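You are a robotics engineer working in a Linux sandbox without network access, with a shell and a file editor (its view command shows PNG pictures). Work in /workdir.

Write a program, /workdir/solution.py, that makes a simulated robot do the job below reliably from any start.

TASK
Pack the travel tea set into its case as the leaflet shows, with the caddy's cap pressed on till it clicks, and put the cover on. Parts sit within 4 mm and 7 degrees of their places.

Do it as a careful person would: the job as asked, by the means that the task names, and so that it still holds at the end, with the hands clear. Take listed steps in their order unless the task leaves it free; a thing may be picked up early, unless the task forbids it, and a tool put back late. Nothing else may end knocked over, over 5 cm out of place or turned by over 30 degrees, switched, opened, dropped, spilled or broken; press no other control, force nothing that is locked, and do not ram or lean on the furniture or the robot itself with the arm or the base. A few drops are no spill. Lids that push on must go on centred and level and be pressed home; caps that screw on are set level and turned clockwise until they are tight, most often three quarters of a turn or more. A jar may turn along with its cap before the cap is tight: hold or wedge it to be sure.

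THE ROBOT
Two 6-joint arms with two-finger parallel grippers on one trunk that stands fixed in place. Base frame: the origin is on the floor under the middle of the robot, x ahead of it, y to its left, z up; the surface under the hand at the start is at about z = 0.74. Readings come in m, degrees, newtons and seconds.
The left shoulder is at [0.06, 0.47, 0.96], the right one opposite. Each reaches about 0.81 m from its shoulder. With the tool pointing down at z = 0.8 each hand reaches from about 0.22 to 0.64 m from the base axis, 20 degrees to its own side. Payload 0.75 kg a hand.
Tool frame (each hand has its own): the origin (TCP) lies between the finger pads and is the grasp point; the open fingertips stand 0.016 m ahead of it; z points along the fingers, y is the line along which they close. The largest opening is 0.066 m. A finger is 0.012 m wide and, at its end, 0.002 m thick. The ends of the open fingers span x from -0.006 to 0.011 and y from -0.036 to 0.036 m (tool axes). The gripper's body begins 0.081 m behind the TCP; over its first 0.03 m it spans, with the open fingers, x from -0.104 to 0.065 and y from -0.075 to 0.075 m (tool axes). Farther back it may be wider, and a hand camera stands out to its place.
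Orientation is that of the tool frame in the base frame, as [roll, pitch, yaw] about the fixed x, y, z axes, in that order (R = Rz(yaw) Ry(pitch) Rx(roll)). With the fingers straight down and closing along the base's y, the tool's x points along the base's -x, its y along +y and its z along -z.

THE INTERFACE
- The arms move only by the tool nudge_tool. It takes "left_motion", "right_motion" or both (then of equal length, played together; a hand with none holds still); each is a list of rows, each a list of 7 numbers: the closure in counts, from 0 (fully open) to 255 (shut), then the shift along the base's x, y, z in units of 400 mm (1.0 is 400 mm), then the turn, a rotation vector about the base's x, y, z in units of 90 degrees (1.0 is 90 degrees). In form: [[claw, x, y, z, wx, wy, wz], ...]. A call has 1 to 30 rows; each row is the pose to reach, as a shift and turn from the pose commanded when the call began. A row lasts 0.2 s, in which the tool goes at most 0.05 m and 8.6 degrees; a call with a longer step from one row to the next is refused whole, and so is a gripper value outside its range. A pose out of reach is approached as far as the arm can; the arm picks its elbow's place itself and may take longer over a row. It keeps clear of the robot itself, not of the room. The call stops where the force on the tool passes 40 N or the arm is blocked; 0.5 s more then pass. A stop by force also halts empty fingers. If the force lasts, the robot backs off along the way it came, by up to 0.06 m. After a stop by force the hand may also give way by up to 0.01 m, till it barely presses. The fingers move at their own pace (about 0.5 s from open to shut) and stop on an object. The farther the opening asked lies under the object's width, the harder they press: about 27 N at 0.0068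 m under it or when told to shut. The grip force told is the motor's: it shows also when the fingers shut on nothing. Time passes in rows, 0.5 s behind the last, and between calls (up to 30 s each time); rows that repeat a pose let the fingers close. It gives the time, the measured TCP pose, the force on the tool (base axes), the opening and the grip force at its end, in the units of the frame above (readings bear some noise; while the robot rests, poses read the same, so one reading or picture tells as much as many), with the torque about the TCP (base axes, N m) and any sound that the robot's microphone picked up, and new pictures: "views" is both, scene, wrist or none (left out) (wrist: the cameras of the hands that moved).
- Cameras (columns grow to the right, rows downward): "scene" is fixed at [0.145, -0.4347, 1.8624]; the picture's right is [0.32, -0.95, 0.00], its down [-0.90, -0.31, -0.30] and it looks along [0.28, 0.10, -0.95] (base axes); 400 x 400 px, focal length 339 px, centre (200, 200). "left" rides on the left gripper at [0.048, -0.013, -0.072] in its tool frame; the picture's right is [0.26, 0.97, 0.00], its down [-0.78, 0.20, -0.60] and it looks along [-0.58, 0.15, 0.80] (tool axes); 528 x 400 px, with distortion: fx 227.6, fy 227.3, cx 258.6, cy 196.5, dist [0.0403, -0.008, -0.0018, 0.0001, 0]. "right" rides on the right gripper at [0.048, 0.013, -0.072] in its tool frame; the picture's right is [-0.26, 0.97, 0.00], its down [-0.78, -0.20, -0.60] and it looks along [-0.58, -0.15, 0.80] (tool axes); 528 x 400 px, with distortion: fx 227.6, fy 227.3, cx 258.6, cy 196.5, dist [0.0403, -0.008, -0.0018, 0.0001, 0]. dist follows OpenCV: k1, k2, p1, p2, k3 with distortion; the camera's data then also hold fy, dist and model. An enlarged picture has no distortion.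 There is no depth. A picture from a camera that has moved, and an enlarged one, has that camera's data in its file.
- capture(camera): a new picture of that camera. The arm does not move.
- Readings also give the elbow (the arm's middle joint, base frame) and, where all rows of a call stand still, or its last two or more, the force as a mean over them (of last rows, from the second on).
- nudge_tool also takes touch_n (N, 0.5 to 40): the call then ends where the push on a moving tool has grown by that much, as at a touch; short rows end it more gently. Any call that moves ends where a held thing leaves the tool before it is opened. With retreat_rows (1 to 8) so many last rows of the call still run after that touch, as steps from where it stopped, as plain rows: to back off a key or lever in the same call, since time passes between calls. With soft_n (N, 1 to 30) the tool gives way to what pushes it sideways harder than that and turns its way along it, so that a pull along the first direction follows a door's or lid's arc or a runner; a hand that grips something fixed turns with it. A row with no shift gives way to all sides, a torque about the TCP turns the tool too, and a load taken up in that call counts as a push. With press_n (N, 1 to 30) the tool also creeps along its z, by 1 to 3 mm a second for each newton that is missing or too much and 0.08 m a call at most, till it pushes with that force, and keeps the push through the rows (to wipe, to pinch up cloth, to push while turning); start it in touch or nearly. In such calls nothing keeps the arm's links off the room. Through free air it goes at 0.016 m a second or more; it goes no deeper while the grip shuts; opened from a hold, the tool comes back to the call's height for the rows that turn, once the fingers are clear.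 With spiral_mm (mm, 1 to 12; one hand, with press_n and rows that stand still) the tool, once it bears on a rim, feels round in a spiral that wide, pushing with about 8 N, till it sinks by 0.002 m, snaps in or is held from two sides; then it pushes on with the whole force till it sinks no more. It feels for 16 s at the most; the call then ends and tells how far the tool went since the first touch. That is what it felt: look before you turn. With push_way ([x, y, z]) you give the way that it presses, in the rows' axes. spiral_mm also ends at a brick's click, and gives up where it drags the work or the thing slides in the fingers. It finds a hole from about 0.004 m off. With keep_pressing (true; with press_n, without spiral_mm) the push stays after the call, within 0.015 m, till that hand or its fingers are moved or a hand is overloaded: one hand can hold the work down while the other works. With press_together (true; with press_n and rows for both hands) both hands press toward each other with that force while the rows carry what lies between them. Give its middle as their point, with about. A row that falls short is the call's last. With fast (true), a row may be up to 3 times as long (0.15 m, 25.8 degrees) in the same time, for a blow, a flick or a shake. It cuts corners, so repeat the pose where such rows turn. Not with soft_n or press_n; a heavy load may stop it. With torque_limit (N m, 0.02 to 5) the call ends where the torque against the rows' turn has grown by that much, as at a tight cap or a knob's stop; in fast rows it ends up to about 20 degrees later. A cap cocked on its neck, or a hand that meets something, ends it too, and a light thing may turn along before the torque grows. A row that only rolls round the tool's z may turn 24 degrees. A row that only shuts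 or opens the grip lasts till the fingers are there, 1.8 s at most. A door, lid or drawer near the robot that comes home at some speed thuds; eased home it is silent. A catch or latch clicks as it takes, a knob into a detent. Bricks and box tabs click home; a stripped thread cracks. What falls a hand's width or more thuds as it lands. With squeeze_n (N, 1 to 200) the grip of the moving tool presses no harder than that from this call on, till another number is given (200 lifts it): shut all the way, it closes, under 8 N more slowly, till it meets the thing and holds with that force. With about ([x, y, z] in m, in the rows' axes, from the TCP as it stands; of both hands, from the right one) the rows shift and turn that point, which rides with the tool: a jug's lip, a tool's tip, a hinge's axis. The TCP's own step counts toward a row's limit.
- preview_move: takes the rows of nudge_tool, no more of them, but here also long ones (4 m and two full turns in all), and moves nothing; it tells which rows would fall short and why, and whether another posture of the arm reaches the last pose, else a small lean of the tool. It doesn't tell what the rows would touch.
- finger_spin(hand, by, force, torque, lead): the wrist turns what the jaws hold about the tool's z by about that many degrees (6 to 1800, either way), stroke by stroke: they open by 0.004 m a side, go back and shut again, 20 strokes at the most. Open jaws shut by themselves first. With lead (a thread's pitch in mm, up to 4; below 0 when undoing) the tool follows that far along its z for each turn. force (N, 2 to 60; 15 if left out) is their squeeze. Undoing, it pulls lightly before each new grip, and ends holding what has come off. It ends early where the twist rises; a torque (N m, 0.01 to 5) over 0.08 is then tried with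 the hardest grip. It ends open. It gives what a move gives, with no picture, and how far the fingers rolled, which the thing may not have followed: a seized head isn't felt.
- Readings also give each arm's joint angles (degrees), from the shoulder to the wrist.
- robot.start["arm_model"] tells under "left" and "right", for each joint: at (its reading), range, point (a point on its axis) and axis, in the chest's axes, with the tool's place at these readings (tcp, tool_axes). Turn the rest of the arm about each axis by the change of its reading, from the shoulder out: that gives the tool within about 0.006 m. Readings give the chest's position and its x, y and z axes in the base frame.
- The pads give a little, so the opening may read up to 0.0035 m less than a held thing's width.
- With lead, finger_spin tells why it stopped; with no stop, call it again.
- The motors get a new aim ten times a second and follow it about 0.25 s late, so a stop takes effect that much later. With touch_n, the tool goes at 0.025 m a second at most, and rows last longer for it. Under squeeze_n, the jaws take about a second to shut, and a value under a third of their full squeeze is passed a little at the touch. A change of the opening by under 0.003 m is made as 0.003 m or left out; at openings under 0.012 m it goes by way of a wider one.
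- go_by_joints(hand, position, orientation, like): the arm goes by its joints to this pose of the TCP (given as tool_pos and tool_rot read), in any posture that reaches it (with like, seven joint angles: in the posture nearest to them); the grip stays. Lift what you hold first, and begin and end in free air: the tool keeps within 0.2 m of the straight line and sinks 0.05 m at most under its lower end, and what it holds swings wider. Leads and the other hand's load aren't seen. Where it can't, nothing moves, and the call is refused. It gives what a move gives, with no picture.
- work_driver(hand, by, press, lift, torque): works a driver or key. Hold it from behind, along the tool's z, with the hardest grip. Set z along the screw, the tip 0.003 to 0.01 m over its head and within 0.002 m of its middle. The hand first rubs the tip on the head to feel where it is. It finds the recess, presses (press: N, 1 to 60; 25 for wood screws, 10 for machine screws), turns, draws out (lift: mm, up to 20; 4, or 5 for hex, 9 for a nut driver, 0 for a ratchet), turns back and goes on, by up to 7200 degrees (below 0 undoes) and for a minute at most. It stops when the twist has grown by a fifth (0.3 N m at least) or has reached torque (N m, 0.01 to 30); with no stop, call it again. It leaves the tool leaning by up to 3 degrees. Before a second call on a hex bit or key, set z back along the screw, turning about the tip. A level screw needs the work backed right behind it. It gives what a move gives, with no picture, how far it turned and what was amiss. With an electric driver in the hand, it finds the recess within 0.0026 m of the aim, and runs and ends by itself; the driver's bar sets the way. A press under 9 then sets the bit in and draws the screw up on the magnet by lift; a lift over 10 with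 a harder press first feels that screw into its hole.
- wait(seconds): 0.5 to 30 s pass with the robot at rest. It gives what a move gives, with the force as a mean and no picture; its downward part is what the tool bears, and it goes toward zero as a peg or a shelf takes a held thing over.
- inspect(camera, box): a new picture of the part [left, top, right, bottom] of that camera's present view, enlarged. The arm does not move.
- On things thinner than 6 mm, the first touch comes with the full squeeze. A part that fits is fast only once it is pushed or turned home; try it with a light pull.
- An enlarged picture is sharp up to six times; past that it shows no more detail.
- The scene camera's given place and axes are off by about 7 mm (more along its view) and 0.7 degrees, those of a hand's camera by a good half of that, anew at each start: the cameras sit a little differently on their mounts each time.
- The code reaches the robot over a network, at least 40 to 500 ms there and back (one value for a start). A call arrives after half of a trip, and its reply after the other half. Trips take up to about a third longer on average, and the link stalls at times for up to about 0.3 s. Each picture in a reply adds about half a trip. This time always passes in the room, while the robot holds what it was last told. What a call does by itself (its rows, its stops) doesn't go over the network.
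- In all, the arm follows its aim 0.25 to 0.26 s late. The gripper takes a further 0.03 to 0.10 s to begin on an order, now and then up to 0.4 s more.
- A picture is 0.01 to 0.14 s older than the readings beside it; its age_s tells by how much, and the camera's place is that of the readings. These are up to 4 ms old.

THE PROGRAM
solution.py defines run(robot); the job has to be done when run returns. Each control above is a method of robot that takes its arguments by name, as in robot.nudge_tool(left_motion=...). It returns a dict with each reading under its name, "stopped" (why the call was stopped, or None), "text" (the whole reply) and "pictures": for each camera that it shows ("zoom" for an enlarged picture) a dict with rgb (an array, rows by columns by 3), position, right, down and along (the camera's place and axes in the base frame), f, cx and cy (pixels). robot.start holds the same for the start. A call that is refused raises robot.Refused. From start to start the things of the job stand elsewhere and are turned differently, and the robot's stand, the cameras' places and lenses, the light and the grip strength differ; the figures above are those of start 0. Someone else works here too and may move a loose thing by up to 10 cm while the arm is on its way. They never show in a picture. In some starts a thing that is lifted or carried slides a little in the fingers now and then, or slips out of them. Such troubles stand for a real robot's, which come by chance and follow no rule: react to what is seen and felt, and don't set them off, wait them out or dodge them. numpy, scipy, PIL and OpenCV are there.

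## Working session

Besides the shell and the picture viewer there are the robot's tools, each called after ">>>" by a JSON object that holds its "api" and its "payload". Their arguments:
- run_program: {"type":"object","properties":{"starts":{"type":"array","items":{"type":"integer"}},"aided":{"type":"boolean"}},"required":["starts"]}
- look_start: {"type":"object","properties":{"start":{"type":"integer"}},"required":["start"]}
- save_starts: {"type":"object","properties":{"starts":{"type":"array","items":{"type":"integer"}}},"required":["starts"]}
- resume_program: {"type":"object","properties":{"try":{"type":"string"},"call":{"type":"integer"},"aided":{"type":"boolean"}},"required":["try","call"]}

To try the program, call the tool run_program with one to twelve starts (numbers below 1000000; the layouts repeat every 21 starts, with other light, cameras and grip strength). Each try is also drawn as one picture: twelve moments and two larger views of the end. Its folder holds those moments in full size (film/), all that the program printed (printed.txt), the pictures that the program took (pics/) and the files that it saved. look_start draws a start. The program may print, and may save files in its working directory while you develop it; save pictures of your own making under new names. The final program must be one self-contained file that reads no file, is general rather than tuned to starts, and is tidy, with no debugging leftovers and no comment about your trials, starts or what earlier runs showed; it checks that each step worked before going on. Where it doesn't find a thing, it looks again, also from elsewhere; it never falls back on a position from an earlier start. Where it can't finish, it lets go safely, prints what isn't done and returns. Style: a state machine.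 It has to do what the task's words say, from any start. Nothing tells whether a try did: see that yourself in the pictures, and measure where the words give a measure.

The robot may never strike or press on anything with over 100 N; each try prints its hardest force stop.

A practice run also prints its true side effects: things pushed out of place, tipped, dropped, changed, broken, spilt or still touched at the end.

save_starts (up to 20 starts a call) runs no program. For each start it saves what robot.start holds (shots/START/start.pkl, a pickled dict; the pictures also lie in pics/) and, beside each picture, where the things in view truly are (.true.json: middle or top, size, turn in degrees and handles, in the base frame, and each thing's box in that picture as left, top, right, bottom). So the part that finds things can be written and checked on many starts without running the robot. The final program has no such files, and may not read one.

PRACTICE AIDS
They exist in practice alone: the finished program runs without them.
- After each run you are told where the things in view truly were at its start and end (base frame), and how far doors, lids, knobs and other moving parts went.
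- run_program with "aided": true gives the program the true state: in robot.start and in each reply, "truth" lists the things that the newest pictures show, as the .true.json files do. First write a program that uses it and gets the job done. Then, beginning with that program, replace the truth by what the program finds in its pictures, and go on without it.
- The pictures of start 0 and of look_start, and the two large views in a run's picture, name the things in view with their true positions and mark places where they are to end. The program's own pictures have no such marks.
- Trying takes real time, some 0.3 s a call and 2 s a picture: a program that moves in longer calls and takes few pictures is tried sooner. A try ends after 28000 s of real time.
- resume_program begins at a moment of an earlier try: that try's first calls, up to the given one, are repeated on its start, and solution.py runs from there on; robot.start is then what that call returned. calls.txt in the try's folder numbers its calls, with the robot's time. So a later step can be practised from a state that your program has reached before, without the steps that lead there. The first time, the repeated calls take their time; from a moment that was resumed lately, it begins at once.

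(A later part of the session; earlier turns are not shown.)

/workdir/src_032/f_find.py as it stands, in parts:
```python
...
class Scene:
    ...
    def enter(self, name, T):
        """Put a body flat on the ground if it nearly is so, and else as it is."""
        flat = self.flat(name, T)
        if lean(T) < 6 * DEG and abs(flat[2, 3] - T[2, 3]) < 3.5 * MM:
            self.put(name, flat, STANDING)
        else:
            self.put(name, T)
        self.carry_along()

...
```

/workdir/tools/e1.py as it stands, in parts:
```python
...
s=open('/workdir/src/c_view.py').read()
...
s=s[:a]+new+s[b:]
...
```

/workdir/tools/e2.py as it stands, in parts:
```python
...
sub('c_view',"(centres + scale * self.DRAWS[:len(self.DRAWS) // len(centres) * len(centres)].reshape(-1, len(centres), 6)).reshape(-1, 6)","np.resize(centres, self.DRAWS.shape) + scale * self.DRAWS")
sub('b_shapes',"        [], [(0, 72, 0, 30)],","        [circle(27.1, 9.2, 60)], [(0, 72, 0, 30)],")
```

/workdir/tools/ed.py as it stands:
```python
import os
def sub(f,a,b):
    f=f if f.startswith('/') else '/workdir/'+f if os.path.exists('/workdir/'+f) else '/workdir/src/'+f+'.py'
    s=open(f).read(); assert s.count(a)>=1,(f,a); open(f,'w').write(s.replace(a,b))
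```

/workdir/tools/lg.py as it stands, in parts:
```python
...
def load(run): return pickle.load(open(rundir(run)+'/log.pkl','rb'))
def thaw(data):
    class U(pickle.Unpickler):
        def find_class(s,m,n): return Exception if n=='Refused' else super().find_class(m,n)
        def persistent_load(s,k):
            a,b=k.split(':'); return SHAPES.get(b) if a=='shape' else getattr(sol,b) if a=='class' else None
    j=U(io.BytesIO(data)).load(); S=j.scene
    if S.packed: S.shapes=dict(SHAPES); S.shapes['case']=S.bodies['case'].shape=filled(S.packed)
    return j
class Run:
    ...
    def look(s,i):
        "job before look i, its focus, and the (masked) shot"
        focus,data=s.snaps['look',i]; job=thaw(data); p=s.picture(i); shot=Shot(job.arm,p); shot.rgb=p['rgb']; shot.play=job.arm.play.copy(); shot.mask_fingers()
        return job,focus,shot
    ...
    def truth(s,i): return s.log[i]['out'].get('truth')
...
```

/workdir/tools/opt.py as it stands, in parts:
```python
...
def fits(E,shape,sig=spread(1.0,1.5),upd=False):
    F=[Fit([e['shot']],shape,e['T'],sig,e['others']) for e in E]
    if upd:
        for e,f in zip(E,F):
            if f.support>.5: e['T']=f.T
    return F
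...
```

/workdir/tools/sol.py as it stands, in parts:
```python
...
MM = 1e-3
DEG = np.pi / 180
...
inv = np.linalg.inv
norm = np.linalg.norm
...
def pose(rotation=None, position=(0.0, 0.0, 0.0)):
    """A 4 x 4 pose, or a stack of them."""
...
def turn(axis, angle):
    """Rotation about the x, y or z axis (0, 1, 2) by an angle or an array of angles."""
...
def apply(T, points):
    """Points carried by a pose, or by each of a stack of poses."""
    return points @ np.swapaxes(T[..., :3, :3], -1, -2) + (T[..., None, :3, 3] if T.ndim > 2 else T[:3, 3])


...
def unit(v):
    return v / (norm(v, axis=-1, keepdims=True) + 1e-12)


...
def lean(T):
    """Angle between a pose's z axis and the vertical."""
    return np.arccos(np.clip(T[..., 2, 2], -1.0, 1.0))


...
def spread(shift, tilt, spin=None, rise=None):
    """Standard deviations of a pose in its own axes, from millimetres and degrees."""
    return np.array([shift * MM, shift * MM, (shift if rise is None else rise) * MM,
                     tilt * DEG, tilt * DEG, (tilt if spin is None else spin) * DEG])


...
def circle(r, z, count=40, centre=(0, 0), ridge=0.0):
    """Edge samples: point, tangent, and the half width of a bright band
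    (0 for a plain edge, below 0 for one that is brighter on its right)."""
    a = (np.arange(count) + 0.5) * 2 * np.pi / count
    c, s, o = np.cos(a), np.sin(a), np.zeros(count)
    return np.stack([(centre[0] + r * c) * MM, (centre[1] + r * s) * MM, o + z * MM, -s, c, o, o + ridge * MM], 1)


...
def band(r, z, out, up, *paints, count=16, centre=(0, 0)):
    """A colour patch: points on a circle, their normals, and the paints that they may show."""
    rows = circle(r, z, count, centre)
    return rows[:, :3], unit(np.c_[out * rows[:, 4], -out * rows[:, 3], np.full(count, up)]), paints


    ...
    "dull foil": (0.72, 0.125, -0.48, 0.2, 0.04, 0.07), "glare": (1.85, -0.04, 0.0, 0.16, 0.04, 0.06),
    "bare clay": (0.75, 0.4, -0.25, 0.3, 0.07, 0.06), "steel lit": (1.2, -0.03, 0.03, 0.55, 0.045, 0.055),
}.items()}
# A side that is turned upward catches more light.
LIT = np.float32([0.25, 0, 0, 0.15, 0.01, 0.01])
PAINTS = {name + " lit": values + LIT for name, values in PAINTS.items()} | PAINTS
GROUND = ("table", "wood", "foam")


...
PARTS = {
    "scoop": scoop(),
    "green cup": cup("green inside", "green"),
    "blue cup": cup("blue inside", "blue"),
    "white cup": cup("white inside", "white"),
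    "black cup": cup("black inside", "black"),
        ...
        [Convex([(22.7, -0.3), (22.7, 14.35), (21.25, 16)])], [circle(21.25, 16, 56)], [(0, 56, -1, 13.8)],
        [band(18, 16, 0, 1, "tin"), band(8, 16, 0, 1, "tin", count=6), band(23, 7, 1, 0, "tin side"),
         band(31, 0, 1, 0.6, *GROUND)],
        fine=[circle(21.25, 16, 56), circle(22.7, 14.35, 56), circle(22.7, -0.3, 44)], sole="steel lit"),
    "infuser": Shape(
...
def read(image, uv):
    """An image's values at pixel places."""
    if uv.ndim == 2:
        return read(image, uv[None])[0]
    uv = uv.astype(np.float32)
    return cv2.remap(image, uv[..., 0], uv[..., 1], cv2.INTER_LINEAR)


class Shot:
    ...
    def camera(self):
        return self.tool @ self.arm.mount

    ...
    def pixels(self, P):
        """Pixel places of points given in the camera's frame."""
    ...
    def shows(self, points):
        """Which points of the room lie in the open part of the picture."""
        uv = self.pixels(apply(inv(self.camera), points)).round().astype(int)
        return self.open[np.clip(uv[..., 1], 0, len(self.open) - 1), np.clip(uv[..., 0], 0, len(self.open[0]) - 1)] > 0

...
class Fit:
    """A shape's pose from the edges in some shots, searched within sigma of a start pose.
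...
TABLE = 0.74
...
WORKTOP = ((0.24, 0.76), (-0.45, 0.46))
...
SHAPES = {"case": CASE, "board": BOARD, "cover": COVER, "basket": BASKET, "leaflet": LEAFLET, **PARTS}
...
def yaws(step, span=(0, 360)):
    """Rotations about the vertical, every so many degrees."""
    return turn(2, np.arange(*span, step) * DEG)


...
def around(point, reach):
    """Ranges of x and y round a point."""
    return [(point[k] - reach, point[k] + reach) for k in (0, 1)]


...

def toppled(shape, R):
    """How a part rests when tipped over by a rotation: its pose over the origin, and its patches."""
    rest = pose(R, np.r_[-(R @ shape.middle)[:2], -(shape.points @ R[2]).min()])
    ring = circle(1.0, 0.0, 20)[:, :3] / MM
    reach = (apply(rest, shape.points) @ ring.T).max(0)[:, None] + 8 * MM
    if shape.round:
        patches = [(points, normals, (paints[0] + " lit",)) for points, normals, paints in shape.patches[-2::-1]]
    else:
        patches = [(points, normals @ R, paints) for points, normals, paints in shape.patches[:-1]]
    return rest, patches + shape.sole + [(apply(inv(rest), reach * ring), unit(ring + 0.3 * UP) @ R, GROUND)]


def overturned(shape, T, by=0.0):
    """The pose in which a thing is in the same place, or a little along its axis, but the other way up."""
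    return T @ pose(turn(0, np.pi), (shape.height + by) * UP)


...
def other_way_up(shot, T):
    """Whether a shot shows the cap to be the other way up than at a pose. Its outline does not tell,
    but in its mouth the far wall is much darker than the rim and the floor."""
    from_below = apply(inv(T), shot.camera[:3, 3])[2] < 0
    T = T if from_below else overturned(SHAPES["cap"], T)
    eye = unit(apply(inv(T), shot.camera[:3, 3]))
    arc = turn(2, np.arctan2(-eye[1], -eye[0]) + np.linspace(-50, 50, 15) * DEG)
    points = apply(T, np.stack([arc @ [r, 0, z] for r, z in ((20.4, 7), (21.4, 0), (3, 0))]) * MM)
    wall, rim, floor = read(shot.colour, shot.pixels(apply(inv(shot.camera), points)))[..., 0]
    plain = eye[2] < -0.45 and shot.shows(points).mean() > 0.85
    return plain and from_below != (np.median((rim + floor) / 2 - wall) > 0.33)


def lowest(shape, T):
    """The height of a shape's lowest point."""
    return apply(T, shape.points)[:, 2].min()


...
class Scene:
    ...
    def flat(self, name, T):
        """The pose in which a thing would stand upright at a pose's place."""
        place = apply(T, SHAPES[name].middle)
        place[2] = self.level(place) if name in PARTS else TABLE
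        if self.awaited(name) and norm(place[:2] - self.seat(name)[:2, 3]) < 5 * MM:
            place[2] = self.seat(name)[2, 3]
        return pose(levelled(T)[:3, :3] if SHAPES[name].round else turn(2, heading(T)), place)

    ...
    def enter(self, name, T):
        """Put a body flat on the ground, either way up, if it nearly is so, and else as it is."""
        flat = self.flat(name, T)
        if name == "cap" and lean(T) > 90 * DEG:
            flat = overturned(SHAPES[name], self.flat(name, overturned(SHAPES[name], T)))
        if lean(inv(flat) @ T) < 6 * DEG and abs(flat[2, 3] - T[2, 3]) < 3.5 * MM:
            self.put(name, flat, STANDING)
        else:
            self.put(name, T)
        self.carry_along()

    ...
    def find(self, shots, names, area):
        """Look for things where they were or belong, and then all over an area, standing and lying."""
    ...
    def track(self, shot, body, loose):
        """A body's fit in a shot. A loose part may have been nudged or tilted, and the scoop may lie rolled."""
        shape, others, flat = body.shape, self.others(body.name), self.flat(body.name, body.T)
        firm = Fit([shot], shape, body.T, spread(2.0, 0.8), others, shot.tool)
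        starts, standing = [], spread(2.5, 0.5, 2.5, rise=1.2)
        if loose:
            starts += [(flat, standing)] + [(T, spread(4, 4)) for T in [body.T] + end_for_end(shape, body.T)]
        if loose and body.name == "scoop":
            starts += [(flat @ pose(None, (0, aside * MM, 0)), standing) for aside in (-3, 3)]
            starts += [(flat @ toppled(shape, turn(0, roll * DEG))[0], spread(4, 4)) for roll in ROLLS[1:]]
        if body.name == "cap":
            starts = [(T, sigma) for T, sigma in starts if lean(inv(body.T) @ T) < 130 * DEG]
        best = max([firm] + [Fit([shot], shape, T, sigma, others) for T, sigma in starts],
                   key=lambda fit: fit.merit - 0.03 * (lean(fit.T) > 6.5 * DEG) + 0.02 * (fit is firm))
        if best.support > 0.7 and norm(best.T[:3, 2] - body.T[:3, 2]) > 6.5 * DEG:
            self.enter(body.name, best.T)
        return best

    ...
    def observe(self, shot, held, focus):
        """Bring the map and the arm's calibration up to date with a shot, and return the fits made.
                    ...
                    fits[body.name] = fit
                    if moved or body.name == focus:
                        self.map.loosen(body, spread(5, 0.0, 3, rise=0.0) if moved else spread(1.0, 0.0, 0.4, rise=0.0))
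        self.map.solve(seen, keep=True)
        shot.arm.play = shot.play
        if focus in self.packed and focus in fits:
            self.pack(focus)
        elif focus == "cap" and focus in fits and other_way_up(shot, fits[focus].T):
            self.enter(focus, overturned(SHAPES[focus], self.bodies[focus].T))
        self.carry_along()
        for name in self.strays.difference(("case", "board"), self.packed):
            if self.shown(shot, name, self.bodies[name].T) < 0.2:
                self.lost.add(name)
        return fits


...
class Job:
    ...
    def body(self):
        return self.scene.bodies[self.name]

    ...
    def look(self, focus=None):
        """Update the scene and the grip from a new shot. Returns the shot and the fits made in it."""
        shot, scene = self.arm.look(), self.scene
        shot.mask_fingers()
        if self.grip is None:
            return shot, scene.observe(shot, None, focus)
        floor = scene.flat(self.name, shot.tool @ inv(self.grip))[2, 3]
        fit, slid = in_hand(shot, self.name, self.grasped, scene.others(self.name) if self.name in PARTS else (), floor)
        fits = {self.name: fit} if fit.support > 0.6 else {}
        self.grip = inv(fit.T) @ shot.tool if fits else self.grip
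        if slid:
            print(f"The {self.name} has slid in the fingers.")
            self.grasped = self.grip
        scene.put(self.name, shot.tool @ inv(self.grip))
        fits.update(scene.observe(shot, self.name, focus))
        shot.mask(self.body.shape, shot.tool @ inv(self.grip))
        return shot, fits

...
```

View /workdir/out/m1.png

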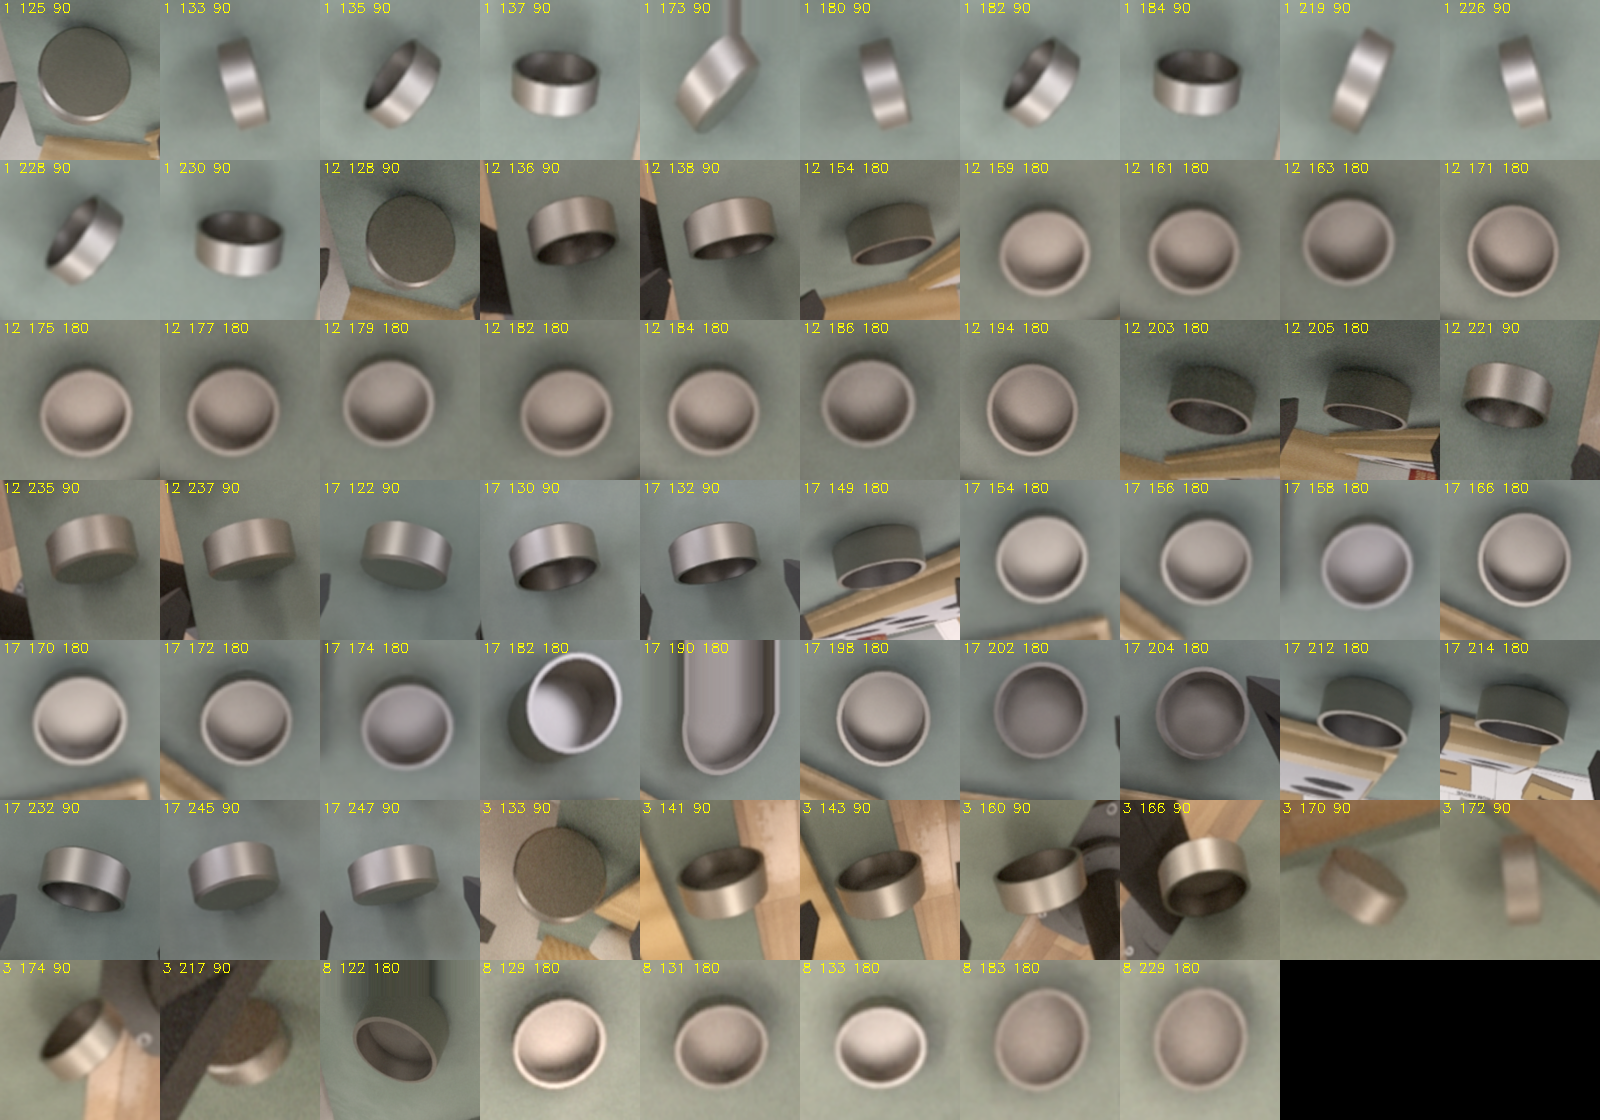

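```bash
cd /workdir/tools && cat > z8.py <<'EOF'
from lg import *
cap=PARTS['cap']; rows=pickle.load(open('../out/caprows.pkl','rb')); runs={}; out=[]
for d,i,t in rows:
    R=runs.get(d) or Run(d); runs[d]=R; j,f,sh=R.look(i); c=np.array(t['centre']); P=apply(inv(sh.camera),c)
    if not sh.shows(c[None])[0] or norm(P)>.36: continue
    starts=[pose(Rz@turn(0,t['tilt']*DEG),c)@pose(None,-cap.middle) for Rz in (yaws(30) if t['tilt']<150 else yaws(360))]
    best=max((Fit([sh],cap,T,spread(3,6)) for T in starts),key=lambda f:f.merit)
    T=best.T; eye=apply(inv(T),sh.camera[:3,3])
    def col(P,N):
        Pw=apply(T,P); Nw=N@T[:3,:3].T; ok=sh.shows(Pw)&((unit(sh.camera[:3,3]-Pw)*Nw).sum(1)>.25)
        return read(sh.colour,sh.pixels(apply(inv(sh.camera),Pw)))[ok],Nw[ok,2]
    side=col(*band(22.7,7,1,0,count=32)[:2]); face=col(*band(13,16,0,1)[:2]); mouth=col(*band(13,0,0,-1)[:2]); rim=col(*band(21.4,0,0,-1)[:2])
    out.append((d,i,t['tilt'],best.support,T,side,face,mouth,rim))
    m=lambda x: np.median(x[0],0) if len(x[0])>2 else ''
    up=side[0][side[1]>.5]; hz=side[0][side[1]<=.3]
    print(d[9:],i,t['tilt'],'%.2f lean %.0f d %.0f'%(best.support,lean(T)/DEG,norm(apply(T,cap.middle)-c)/MM),'up',m((up,)),'hz',m((hz,)),'face',m(face),'mouth',m(mouth),'rim',m(rim))
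pickle.dump(out,open('../out/capfits.pkl','wb'))
EOF
python z8.py
```

```text
1 125 90 0.72 lean 80 d 5 up  hz  face [ 0.51 -0.04 -0.08] mouth  rim 
1 133 90 0.76 lean 89 d 3 up [ 1.05  0.02 -0.04] hz  face  mouth  rim 
1 135 90 0.85 lean 90 d 3 up [ 1.15  0.01 -0.03] hz  face  mouth [ 0.31  0.01 -0.04] rim [ 0.46 -0.06 -0.06]
1 137 90 0.87 lean 90 d 3 up [ 1.26  0.01 -0.03] hz  face  mouth [ 0.14  0.02 -0.06] rim [ 0.43 -0.06 -0.06]
1 169 90 0.79 lean 85 d 5 up [ 1.09  0.02 -0.03] hz  face  mouth  rim 
1 171 90 0.78 lean 90 d 3 up [ 1.12  0.01 -0.02] hz  face  mouth  rim 
1 173 90 0.75 lean 89 d 3 up [ 0.95  0.01 -0.04] hz  face  mouth  rim 
1 177 90 0.83 lean 89 d 2 up [ 1.25 -0.01  0.  ] hz  face  mouth [ 0.22  0.01 -0.04] rim [ 0.48 -0.06 -0.03]
1 180 90 0.78 lean 89 d 4 up [ 1.07  0.02 -0.03] hz  face  mouth  rim 
1 182 90 0.85 lean 89 d 2 up [ 1.17  0.   -0.03] hz  face  mouth [ 0.06  0.02 -0.05] rim [ 0.5  -0.04 -0.07]
1 184 90 0.87 lean 90 d 2 up [ 1.27  0.01 -0.03] hz  face  mouth [ 0.07  0.02 -0.07] rim [ 0.43 -0.05 -0.07]
1 215 90 0.85 lean 89 d 3 up [ 1.09  0.02 -0.03] hz  face  mouth  rim 
1 217 90 0.84 lean 89 d 2 up [ 1.1   0.   -0.01] hz  face  mouth [ 0.12  0.03 -0.05] rim [ 0.37 -0.04 -0.05]
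1 219 90 0.73 lean 88 d 2 up [ 1.07  0.02 -0.02] hz  face  mouth  rim 
1 223 90 0.89 lean 90 d 1 up [ 1.33 -0.01 -0.01] hz  face  mouth [-0.12  0.01 -0.06] rim [ 0.36 -0.07 -0.06]
1 226 90 0.78 lean 89 d 3 up [ 1.05  0.02 -0.03] hz  face  mouth  rim 
1 228 90 0.84 lean 90 d 2 up [ 1.17  0.01 -0.03] hz  face  mouth [ 0.09  0.02 -0.04] rim [ 0.52 -0.03 -0.07]
1 230 90 0.89 lean 90 d 1 up [ 1.26  0.   -0.03] hz  face  mouth [ 0.05  0.03 -0.07] rim [ 0.42 -0.06 -0.07]
1 232 90 0.81 lean 89 d 3 up [ 1.38 -0.02  0.03] hz [ 0.35 -0.06 -0.1 ] face  mouth [-0.21  0.02 -0.09] rim [ 0.24 -0.02 -0.03]
1 233 90 0.81 lean 90 d 3 up [ 1.39 -0.02  0.03] hz [ 0.35 -0.05 -0.09] face  mouth [-0.21  0.03 -0.08] rim [ 0.24 -0.02 -0.03]
12 128 90 0.80 lean 90 d 6 up  hz  face  mouth [ 0.54 -0.04 -0.11] rim [ 0.52 -0.04 -0.06]
12 136 90 0.81 lean 89 d 7 up [ 1.11  0.   -0.04] hz  face  mouth [-0.09  0.04 -0.09] rim [ 0.3  -0.02 -0.09]
12 138 90 0.82 lean 89 d 7 up [ 1.12  0.01 -0.03] hz  face  mouth  rim [ 1.    0.01 -0.05]
12 154 180 0.79 lean 179 d 6 up  hz [ 0.59 -0.06 -0.06] face  mouth [0.35 0.02 0.02] rim [ 0.85  0.01 -0.03]
12 159 180 0.90 lean 179 d 7 up  hz [ 0.27 -0.06 -0.09] face  mouth [ 0.92  0.04 -0.05] rim [ 1.13  0.01 -0.03]
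12 161 180 0.90 lean 180 d 7 up  hz [ 0.31 -0.06 -0.1 ] face  mouth [ 0.85  0.04 -0.04] rim [ 1.15 -0.   -0.03]
12 163 180 0.90 lean 179 d 9 up  hz [ 0.36 -0.07 -0.1 ] face  mouth [ 0.81  0.01 -0.03] rim [ 1.2  -0.03 -0.02]
12 171 180 0.84 lean 169 d 10 up  hz  face  mouth [ 0.91  0.03 -0.02] rim [ 1.11  0.01 -0.01]
12 175 180 0.92 lean 179 d 7 up  hz [ 0.27 -0.05 -0.09] face  mouth [ 0.93  0.04 -0.05] rim [ 1.13  0.01 -0.03]
12 177 180 0.90 lean 179 d 7 up  hz [ 0.31 -0.07 -0.09] face  mouth [ 0.86  0.04 -0.04] rim [ 1.15 -0.   -0.03]
12 179 180 0.89 lean 180 d 9 up  hz [ 0.37 -0.08 -0.11] face  mouth [ 0.83  0.01 -0.03] rim [ 1.2  -0.02 -0.02]
12 182 180 0.91 lean 179 d 7 up  hz [ 0.28 -0.06 -0.09] face  mouth [ 0.92  0.04 -0.05] rim [ 1.13  0.01 -0.03]
12 184 180 0.91 lean 180 d 7 up  hz [ 0.3  -0.06 -0.1 ] face  mouth [ 0.85  0.04 -0.04] rim [ 1.14 -0.   -0.03]
12 186 180 0.90 lean 180 d 9 up  hz [ 0.34 -0.08 -0.1 ] face  mouth [ 0.8   0.01 -0.03] rim [ 1.2  -0.03 -0.01]
12 194 180 0.85 lean 170 d 8 up  hz  face  mouth [ 0.9   0.03 -0.02] rim [ 1.17  0.01 -0.01]
12 203 180 0.71 lean 178 d 7 up  hz [ 0.59 -0.1  -0.08] face  mouth [ 0.39  0.01 -0.02] rim [ 0.97 -0.02 -0.02]
12 205 180 0.71 lean 179 d 5 up  hz [ 0.69 -0.08 -0.09] face  mouth  rim [ 0.88  0.   -0.04]
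12 221 90 0.82 lean 89 d 7 up [ 0.91  0.02 -0.02] hz  face  mouth [ 0.08  0.02 -0.04] rim [ 0.34 -0.06 -0.06]
12 235 90 0.82 lean 91 d 8 up [ 1.07  0.02 -0.05] hz  face  mouth [ 0.3  -0.09 -0.11] rim [ 0.44 -0.07 -0.1 ]
12 237 90 0.74 lean 92 d 7 up [ 1.07  0.02 -0.05] hz  face  mouth  rim [ 0.98  0.03 -0.06]
17 122 90 0.83 lean 90 d 4 up [ 0.96  0.   -0.01] hz  face [ 0.4  -0.12 -0.08] mouth  rim 
17 130 90 0.83 lean 89 d 3 up [ 1.15  0.02 -0.04] hz  face  mouth [-0.02  0.05 -0.1 ] rim [ 0.4  -0.02 -0.1 ]
17 132 90 0.82 lean 89 d 3 up [ 1.21  0.03 -0.03] hz  face  mouth [-0.23  0.07 -0.12] rim [ 0.89  0.01 -0.06]
17 149 180 0.79 lean 179 d 3 up  hz [ 0.5  -0.07 -0.09] face  mouth [0.3  0.02 0.  ] rim [ 0.94  0.   -0.05]
17 154 180 0.91 lean 179 d 6 up  hz [ 0.36 -0.09 -0.07] face  mouth [ 1.19  0.02 -0.06] rim [ 1.34 -0.01 -0.05]
17 156 180 0.91 lean 180 d 7 up  hz [ 0.38 -0.08 -0.08] face  mouth [ 1.05  0.02 -0.05] rim [ 1.27 -0.01 -0.05]
17 158 180 0.90 lean 179 d 7 up  hz [ 0.42 -0.08 -0.1 ] face  mouth [ 0.97 -0.01  0.01] rim [ 1.29 -0.04  0.01]
17 166 180 0.86 lean 168 d 6 up  hz  face  mouth [ 1.19  0.02 -0.04] rim [ 1.36  0.   -0.03]
17 170 180 0.91 lean 179 d 6 up  hz [ 0.34 -0.09 -0.08] face  mouth [ 1.21  0.02 -0.06] rim [ 1.35 -0.01 -0.05]
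17 172 180 0.91 lean 180 d 7 up  hz [ 0.37 -0.1  -0.09] face  mouth [ 1.06  0.02 -0.05] rim [ 1.28 -0.01 -0.04]
17 174 180 0.90 lean 179 d 7 up  hz [ 0.43 -0.08 -0.1 ] face  mouth [ 0.97 -0.01  0.  ] rim [ 1.28 -0.04  0.  ]
17 182 180 0.92 lean 179 d 5 up  hz [ 0.32 -0.08 -0.14] face  mouth [ 0.44  0.03 -0.05] rim [ 1.6  -0.02  0.02]
17 190 180 0.96 lean 163 d 11 up  hz  face  mouth [ 0.92  0.   -0.01] rim [ 1.24 -0.01 -0.  ]
17 198 180 0.85 lean 169 d 5 up  hz  face  mouth [ 1.18  0.02 -0.04] rim [ 1.31  0.01 -0.03]
17 202 180 0.98 lean 179 d 3 up  hz  face  mouth [ 0.74  0.02 -0.02] rim [ 1.01  0.   -0.01]
17 204 180 0.90 lean 174 d 3 up  hz  face  mouth [ 0.69  0.03 -0.05] rim [ 0.87  0.02 -0.02]
17 212 180 0.77 lean 179 d 5 up  hz [ 0.46 -0.08 -0.09] face  mouth [ 0.24  0.02 -0.02] rim [ 1.05  0.02 -0.06]
17 214 180 0.75 lean 179 d 3 up  hz [ 0.47 -0.05 -0.11] face  mouth  rim 
17 232 90 0.82 lean 89 d 3 up [ 0.97 -0.01 -0.01] hz  face  mouth [ 0.18 -0.   -0.03] rim [ 0.42 -0.08 -0.06]
17 245 90 0.84 lean 91 d 3 up [ 1.15  0.02 -0.04] hz  face  mouth [ 0.4  -0.09 -0.13] rim [ 0.5  -0.08 -0.09]
17 247 90 0.88 lean 90 d 3 up [ 1.13  0.03 -0.04] hz  face  mouth  rim 
3 133 90 0.70 lean 91 d 2 up  hz  face [ 0.67 -0.02 -0.07] mouth  rim 
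3 141 90 0.86 lean 90 d 2 up [ 1.13  0.01 -0.03] hz  face  mouth [ 0.14  0.   -0.04] rim [ 0.44 -0.01 -0.08]
3 143 90 0.85 lean 89 d 2 up [ 0.92  0.01 -0.05] hz  face  mouth [ 0.15 -0.01 -0.03] rim [ 0.41 -0.03 -0.06]
3 160 90 0.83 lean 90 d 0 up [ 1.37 -0.01  0.01] hz  face  mouth [ 0.32  0.01 -0.03] rim [ 0.67 -0.05 -0.06]
3 166 90 0.92 lean 90 d 3 up [ 1.18  0.02 -0.02] hz  face  mouth [-0.19  0.06 -0.12] rim [ 0.2  -0.02 -0.11]
3 170 90 0.81 lean 90 d 3 up [ 0.83  0.02 -0.05] hz  face  mouth [ 0.46  0.06 -0.12] rim [ 0.6   0.03 -0.08]
3 172 90 0.74 lean 90 d 2 up [ 1.06  0.02 -0.04] hz  face  mouth  rim 
3 174 90 0.85 lean 90 d 2 up [ 1.24  0.   -0.02] hz  face  mouth [-0.05  0.04 -0.1 ] rim [ 0.47 -0.04 -0.07]
3 217 90 0.85 lean 83 d 6 up [ 1.17  0.   -0.03] hz [ 0.63 -0.06 -0.08] face  mouth [ 0.38  0.07 -0.12] rim [ 0.52 -0.   -0.06]
8 122 180 0.81 lean 179 d 1 up  hz [ 0.29 -0.11 -0.07] face  mouth [ 0.23  0.   -0.02] rim [ 0.65  0.   -0.02]
8 129 180 0.90 lean 180 d 4 up  hz [ 0.19 -0.05 -0.11] face  mouth [ 1.07  0.04 -0.05] rim [ 1.33  0.   -0.02]
8 131 180 0.86 lean 177 d 6 up  hz [ 0.26 -0.08 -0.11] face  mouth [ 0.92  0.03 -0.04] rim [ 1.11  0.   -0.03]
8 133 180 0.91 lean 179 d 6 up  hz [ 0.37 -0.09 -0.12] face  mouth [ 0.99 -0.   -0.01] rim [ 1.41 -0.05  0.  ]
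8 183 180 0.98 lean 175 d 5 up  hz  face  mouth [ 0.88  0.02 -0.02] rim [ 1.06 -0.02 -0.02]
8 229 180 0.85 lean 177 d 11 up  hz  face  mouth [ 0.85  0.02 -0.02] rim [ 0.87  0.   -0.03]
```

```bash
cd /workdir/tools && cat > e_cap.py <<'EOF'
from ed import sub
B,F,H,G=('/workdir/src/%s.py'%n for n in ('b_shapes','f_find','h_job','g_plan'))
sub(B,'''    "bare clay": (0.75, 0.4, -0.25, 0.3, 0.07, 0.06), "steel lit": (1.2, -0.03, 0.03, 0.55, 0.045, 0.055),
''','''    "bare clay": (0.75, 0.4, -0.25, 0.3, 0.07, 0.06), "steel lit": (1.2, -0.03, 0.03, 0.55, 0.045, 0.055),
    "dull tin": (1.1, 0.01, -0.03, 0.27, 0.022, 0.025), "dark tin": (0.05, 0.03, -0.06, 0.22, 0.025, 0.035),
    "table in tin": (0.42, -0.07, -0.09, 0.16, 0.025, 0.028),
''')
sub(B,'''GROUND = ("table", "wood", "foam")
''','''GROUND, MIRRORED = ("table", "wood", "foam"), ("table in tin", "tin side")
''')
sub(B,'''band(23, 7, 1, 0, "tin side"),
         band(31, 0, 1, 0.6, *GROUND)],
        fine=[circle(21.25, 16, 56), circle(22.7, 14.35, 56), circle(22.7, -0.3, 44)], sole="steel lit"),''','''band(23, 7, 1, 0, *MIRRORED),
         band(31, 0, 1, 0.6, *GROUND)],
        fine=[circle(21.25, 16, 56), circle(22.7, 14.35, 56), circle(22.7, -0.3, 44), circle(20.4, -0.3, 44)]),''')
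sub(F,'''def toppled(shape, R):
''','''def mirroring(R):
    """The cap's patches when it is tipped over by a rotation. It is light wherever it faces up;
    elsewhere it mirrors the ground, or is dark inside."""
    light, rest = [], []
    for points, normals, paints in (band(22.7, 7, 1, 0, *MIRRORED, count=32), band(21.4, 0, 0, -1, *MIRRORED),
                                    band(11, 0, 0, -1, "dark tin"), band(12, 16, 0, 1, *MIRRORED)):
        rise = normals @ R[2]
        light.append((points[rise > 0.45], normals[rise > 0.45], ("dull tin",)))
        rest.append((points[np.abs(rise) < 0.3], normals[np.abs(rise) < 0.3], paints))
    return [patch for patch in light + rest if len(patch[0])]


def toppled(shape, R):
''')
sub(F,'''    if shape.round:
        patches = [(points, normals, (paints[0] + " lit",))''','''    if shape is PARTS["cap"]:
        patches = mirroring(R)
    elif shape.round:
        patches = [(points, normals, (paints[0] + " lit",))''')
sub(F,'''        """The pose in which a thing would stand upright at a pose's place."""
        place = apply(T, SHAPES[name].middle)
''','''        """The pose in which a thing would stand upright at a pose's place. An upturned cap stays so."""
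        if name == "cap" and lean(T) > 145 * DEG:
            return overturned(SHAPES[name], self.flat(name, overturned(SHAPES[name], T)))
        place = apply(T, SHAPES[name].middle)
''')
sub(F,'''        """Put a body flat on the ground, either way up, if it nearly is so, and else as it is."""
        flat = self.flat(name, T)
        if name == "cap" and lean(T) > 90 * DEG:
            flat = overturned(SHAPES[name], self.flat(name, overturned(SHAPES[name], T)))
''','''        """Put a body flat on the ground if it nearly is so, and else as it is."""
        flat = self.flat(name, T)
''')
sub(F,'''        if body.name == "cap":
            starts = [(T, sigma) for T, sigma in starts if lean(inv(body.T) @ T) < 130 * DEG]
''','')
sub(F,'''fit.merit - 0.03 * (lean(fit.T) > 6.5 * DEG) + 0.02''','''fit.merit - 0.03 * (lean(inv(flat) @ fit.T) > 6.5 * DEG) + 0.02''')
sub(F,'''            self.enter(focus, overturned(SHAPES[focus], self.bodies[focus].T))''','''            self.enter(focus, self.flat(focus, overturned(SHAPES[focus], self.bodies[focus].T)))''')
sub(F,'''    plain = eye[2] < -0.45 and shot''','''    plain = eye[2] < -0.45 and abs(T[2, 2]) > 0.85 and shot''')
sub(H,'''        floor = scene.flat(self.name, shot.tool @ inv(self.grip))[2, 3]
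''','''        floor = lowest(self.body.shape, scene.flat(self.name, shot.tool @ inv(self.grip)))
''')
EOF
python e_cap.py && cat > z9.py <<'EOF'
# z9.py: replay the cap searches of a dev run with the present sources
from lg import *
cap=PARTS['cap']
for d in sorted(glob.glob('../runs/%s*'%sys.argv[1])):
    d=os.path.basename(d); R=Run(d); st=sorted((k for k in R.snaps if k[0]=='state'),key=lambda k:k[1]); keys=[k for k in R.snaps if k[0]=='state']; n=0
    for a,b in zip(keys,keys[1:]):
        if a[2]!='search': continue
        j=thaw(R.snaps[a])
        if j.name!='cap': continue
        looks=[k[1] for k in R.snaps if k[0]=='look' and a[1]<k[1]<=b[1] and k[1] in R.files]
        if not looks: continue
        n+=1
        if n>int(sys.argv[2]): break
        shots=[R.look(i)[2] for i in looks]; S=thaw(R.snaps[b]).scene; S.bodies['cap'].T=j.scene.bodies['cap'].T
        ts=[t for i in looks for t in R.truth(i) or [] if NAMES.get(t['name'])=='cap']
        area=around(j.body.middle,.16) if len(looks)<5 else WORKTOP
        t0=time.time(); S.find(shots,['cap'],area); T=S.bodies['cap'].T
        print(d,a[1],len(looks),'truth',(ts[-1]['centre'],ts[-1]['tilt']) if ts else None,'->','LOST' if 'cap' in S.lost else ((apply(T,cap.middle)-(ts[-1]['centre'] if ts else 0))/MM,round(lean(T)/DEG),T[:3,2].round(2)),'%.0fs'%(time.time()-t0),flush=True)
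EOF
time python z9.py 035 4
```

```text
035_start1 126 3 truth ([0.306, -0.151, 0.763], 90) -> (array([2.16, 1.57, 0.25]), 91, array([ 0.01,  1.  , -0.02])) 18s
035_start1 137 17 truth ([0.306, -0.151, 0.763], 90) -> (array([ 2.45,  1.64, -0.66]), 89, array([0.01, 1.  , 0.01])) 31s
035_start1 177 3 truth ([0.306, -0.151, 0.763], 90) -> (array([ 1.64,  1.68, -1.66]), 91, array([ 0.03,  1.  , -0.03])) 17s
035_start1 184 17 truth ([0.306, -0.151, 0.763], 90) -> (array([ 0.42,  2.01, -0.37]), 91, array([ 0.01,  1.  , -0.01])) 25s
035_start12 155 3 truth ([0.336, -0.196, 0.748], 180) -> (array([ 4.63, -1.23, -0.15]), 0, array([-0., -0.,  1.])) 2s
035_start12 171 3 truth ([0.336, -0.196, 0.748], 180) -> (array([ 6.67, -0.08,  0.15]), 180, array([ 0.,  0., -1.])) 2s
035_start12 179 3 truth ([0.336, -0.196, 0.748], 180) -> (array([6.48, 0.19, 0.15]), 180, array([ 0.,  0., -1.])) 2s
035_start17 150 3 truth ([0.386, -0.106, 0.748], 180) -> (array([-3.07,  1.05, -0.15]), 0, array([-0., -0.,  1.])) 2s
035_start17 166 3 truth ([0.386, -0.106, 0.748], 180) -> (array([-3.27,  0.69,  0.15]), 180, array([ 0.,  0., -1.])) 2s
035_start19 119 3 truth ([0.506, 0.152, 0.756], 0) -> (array([ 3.35, -2.96, -0.15]), 0, array([ 0., -0.,  1.])) 1s
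035_start19 128 3 truth ([0.506, 0.152, 0.756], 0) -> (array([ 4.7 , -2.94, -0.15]), 0, array([ 0., -0.,  1.])) 0s
035_start3 166 3 truth ([0.309, -0.135, 0.763], 90) -> (array([0.09, 0.32, 0.57]), 90, array([-0.69,  0.72, -0.01])) 14s
035_start3 174 3 truth ([0.309, -0.135, 0.763], 90) -> LOST 17s
035_start3 186 3 truth ([0.309, -0.135, 0.763], 90) -> (array([321.96,  34.72,   1.61]), 21, array([0.17, 0.31, 0.93])) 20s
035_start336 85 3 truth ([0.497, -0.012, 0.756], 0) -> (array([ 5.02, -2.67, -0.15]), 0, array([-0., -0.,  1.])) 1s
035_start336 96 3 truth ([0.497, -0.012, 0.756], 0) -> (array([ 2.93, -4.18, -0.15]), 0, array([ 0., -0.,  1.])) 1s
035_start5 115 3 truth ([0.569, 0.141, 0.756], 0) -> (array([-0.54,  3.96, -0.15]), 0, array([0., 0., 1.])) 1s
035_start5 125 3 truth ([0.569, 0.141, 0.756], 0) -> (array([-0.51,  4.16, -0.15]), 0, array([ 0., -0.,  1.])) 0s
035_start8 122 3 truth ([0.311, -0.075, 0.748], 180) -> (array([-0.53, -0.11, -0.15]), 0, array([-0., -0.,  1.])) 2s
035_start8 137 3 truth ([0.311, -0.075, 0.748], 180) -> LOST 16s
035_start8 147 17 truth ([0.311, -0.075, 0.748], 180) -> (array([ 0.11, -0.04,  0.15]), 180, array([-0.,  0., -1.])) 28s
035_start8 187 3 truth ([0.311, -0.075, 0.748], 180) -> LOST 15s
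real	3m38.994s
user	6m37.428s
sys	0m0.595s
```

```bash
cd /workdir/tools && cat > z10.py <<'EOF'
from lg import *
cap=PARTS['cap']; runs={}
for d,i,tilt,sup,T,*_ in pickle.load(open('../out/capfits.pkl','rb')):
    R=runs.get(d) or Run(d); runs[d]=R; j,f,sh=R.look(i)
    if f!='cap': continue
    res=[]
    for mode in ('true','wrong'):
        j,f,sh=R.look(i); S=j.scene; b=S.bodies['cap'].T
        if tilt>150:
            P=S.flat('cap',b if norm(apply(b,cap.middle)-apply(T,cap.middle))<.01 else T); P=P if (lean(P)>2)==(mode=='true') else overturned(cap,P)
        else: P=b if mode=='true' else overturned(cap,b)
        S.enter('cap',P); fits=S.observe(sh,None,'cap'); Q=S.bodies['cap'].T
        res.append('%s: %s lean %3.0f low %.1f flipped %d%s'%(mode,'%.2f'%fits['cap'].support if 'cap' in fits else 'none',lean(Q)/DEG,(lowest(cap,Q)-TABLE)/MM,Q[:3,2]@P[:3,2]<0,' LOST'*('cap' in S.lost)))
    print(d[9:],i,tilt,'view %.0f'%(np.arccos(abs(unit(apply(inv(T),sh.camera[:3,3]))[2]))/DEG),' | '.join(res),flush=True)
EOF
time python z10.py; grep -n "DROP\|FLIP\|==\|WAY" ../runs/035_start8/trace.txt | head -40
```

```text
1 125 90 view 11 true: 0.75 lean  91 low 0.6 flipped 0 | wrong: 0.76 lean  92 low 0.4 flipped 1
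12 128 90 view 21 true: 0.74 lean  91 low -0.2 flipped 1 | wrong: 0.73 lean  90 low -0.3 flipped 0
12 136 90 view 72 true: 0.70 lean  90 low 0.5 flipped 1 | wrong: 0.70 lean  90 low 0.6 flipped 0
12 138 90 view 78 true: 0.75 lean  90 low 0.9 flipped 1 | wrong: 0.74 lean  90 low 1.0 flipped 0
12 154 180 view 76 true: 0.76 lean 180 low 0.1 flipped 0 | wrong: 0.78 lean   0 low -0.3 flipped 0
12 171 180 view 12 true: 0.93 lean 180 low 0.2 flipped 0 | wrong: 0.88 lean 180 low -0.0 flipped 1
12 194 180 view 9 true: 0.93 lean 180 low 0.2 flipped 0 | wrong: 0.86 lean 180 low -0.0 flipped 1
12 203 180 view 70 true: 0.73 lean 180 low 0.2 flipped 0 | wrong: 0.86 lean   0 low -0.3 flipped 0
12 205 180 view 78 true: 0.75 lean 180 low -0.0 flipped 0 | wrong: 0.72 lean   0 low -0.3 flipped 0
12 221 90 view 74 true: 0.74 lean  90 low 1.5 flipped 0 | wrong: 0.74 lean  90 low 1.4 flipped 1
12 235 90 view 71 true: 0.80 lean  90 low 0.9 flipped 0 | wrong: 0.81 lean  90 low 1.2 flipped 1
12 237 90 view 77 true: 0.84 lean  90 low 1.1 flipped 0 | wrong: 0.85 lean  90 low 1.2 flipped 1
17 122 90 view 65 true: 0.83 lean  90 low 0.2 flipped 1 | wrong: 0.83 lean  90 low 0.4 flipped 0
17 130 90 view 72 true: 0.71 lean  90 low 1.2 flipped 1 | wrong: 0.71 lean  90 low 0.9 flipped 0
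17 132 90 view 76 true: 0.77 lean  90 low 0.9 flipped 1 | wrong: 0.77 lean  90 low 1.1 flipped 0
17 149 180 view 75 true: 0.77 lean 180 low 0.1 flipped 0 | wrong: 0.87 lean   0 low -0.3 flipped 0
17 166 180 view 12 true: 0.92 lean 180 low 0.3 flipped 0 | wrong: 0.87 lean 180 low -0.0 flipped 1
17 182 180 view 44 true: 0.86 lean 180 low 0.3 flipped 0 | wrong: 0.87 lean 180 low -0.0 flipped 1
17 190 180 view 7 true: 0.96 lean 170 low -11.2 flipped 0 | wrong: 0.96 lean   0 low -0.1 flipped 0
17 198 180 view 12 true: 0.91 lean 180 low 0.4 flipped 0 | wrong: 0.87 lean 180 low -0.0 flipped 1
17 202 180 view 9 true: 0.98 lean 180 low 0.3 flipped 0 | wrong: 0.98 lean 180 low -0.0 flipped 1
17 204 180 view 12 true: 0.86 lean 180 low 0.2 flipped 0 | wrong: 0.69 lean 180 low -0.0 flipped 1
17 212 180 view 70 true: 0.79 lean 180 low 0.2 flipped 0 | wrong: 0.82 lean   0 low -0.5 flipped 0
17 214 180 view 79 true: 0.79 lean 180 low -0.2 flipped 0 | wrong: 0.76 lean   0 low -0.6 flipped 0
17 232 90 view 74 true: 0.72 lean  90 low -0.2 flipped 0 | wrong: 0.73 lean  90 low -0.3 flipped 1
17 245 90 view 71 true: 0.81 lean  90 low 0.7 flipped 0 | wrong: 0.82 lean  90 low 0.9 flipped 1
17 247 90 view 72 true: 0.86 lean  90 low 0.7 flipped 0 | wrong: 0.86 lean  90 low 0.7 flipped 1
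3 133 90 view 17 true: 0.68 lean  92 low 1.3 flipped 1 | wrong: 0.66 lean  90 low 0.1 flipped 0
3 141 90 view 67 true: 0.71 lean  91 low 0.6 flipped 0 | wrong: 0.71 lean  91 low 0.6 flipped 1
3 143 90 view 69 true: 0.73 lean  92 low 0.6 flipped 0 | wrong: 0.73 lean  92 low 0.8 flipped 1
3 160 90 view 74 true: 0.75 lean  90 low 0.8 flipped 1 | wrong: 0.75 lean  90 low 0.7 flipped 0
3 166 90 view 62 true: 0.74 lean  91 low 0.9 flipped 0 | wrong: 0.72 lean  90 low 1.1 flipped 0
8 122 180 view 60 true: 0.77 lean 180 low 0.1 flipped 0 | wrong: none lean   0 low -0.3 flipped 0 LOST
2:== caddy left cost 3.5 tilt 26/26 [0.325, -0.015, 0.74] t=82 cpu=35 wall=186
15:== caddy right cost -0.8 tilt 0/0 seat t=168 cpu=37 wall=245
34:   FLIP begins over
35:== cap left cost 31.6 tilt 38/53 [0.31, -0.097, 0.763] t=236 cpu=68 wall=370
36:   WAY True lean 173 phase 1
38:   WAY True lean 179 phase 1
54:== cap right cost 16.8 tilt 15/20 [0.304, -0.066, 0.763] t=349 cpu=114 wall=555
real	0m17.533s
user	0m27.059s
sys	0m0.199s
```

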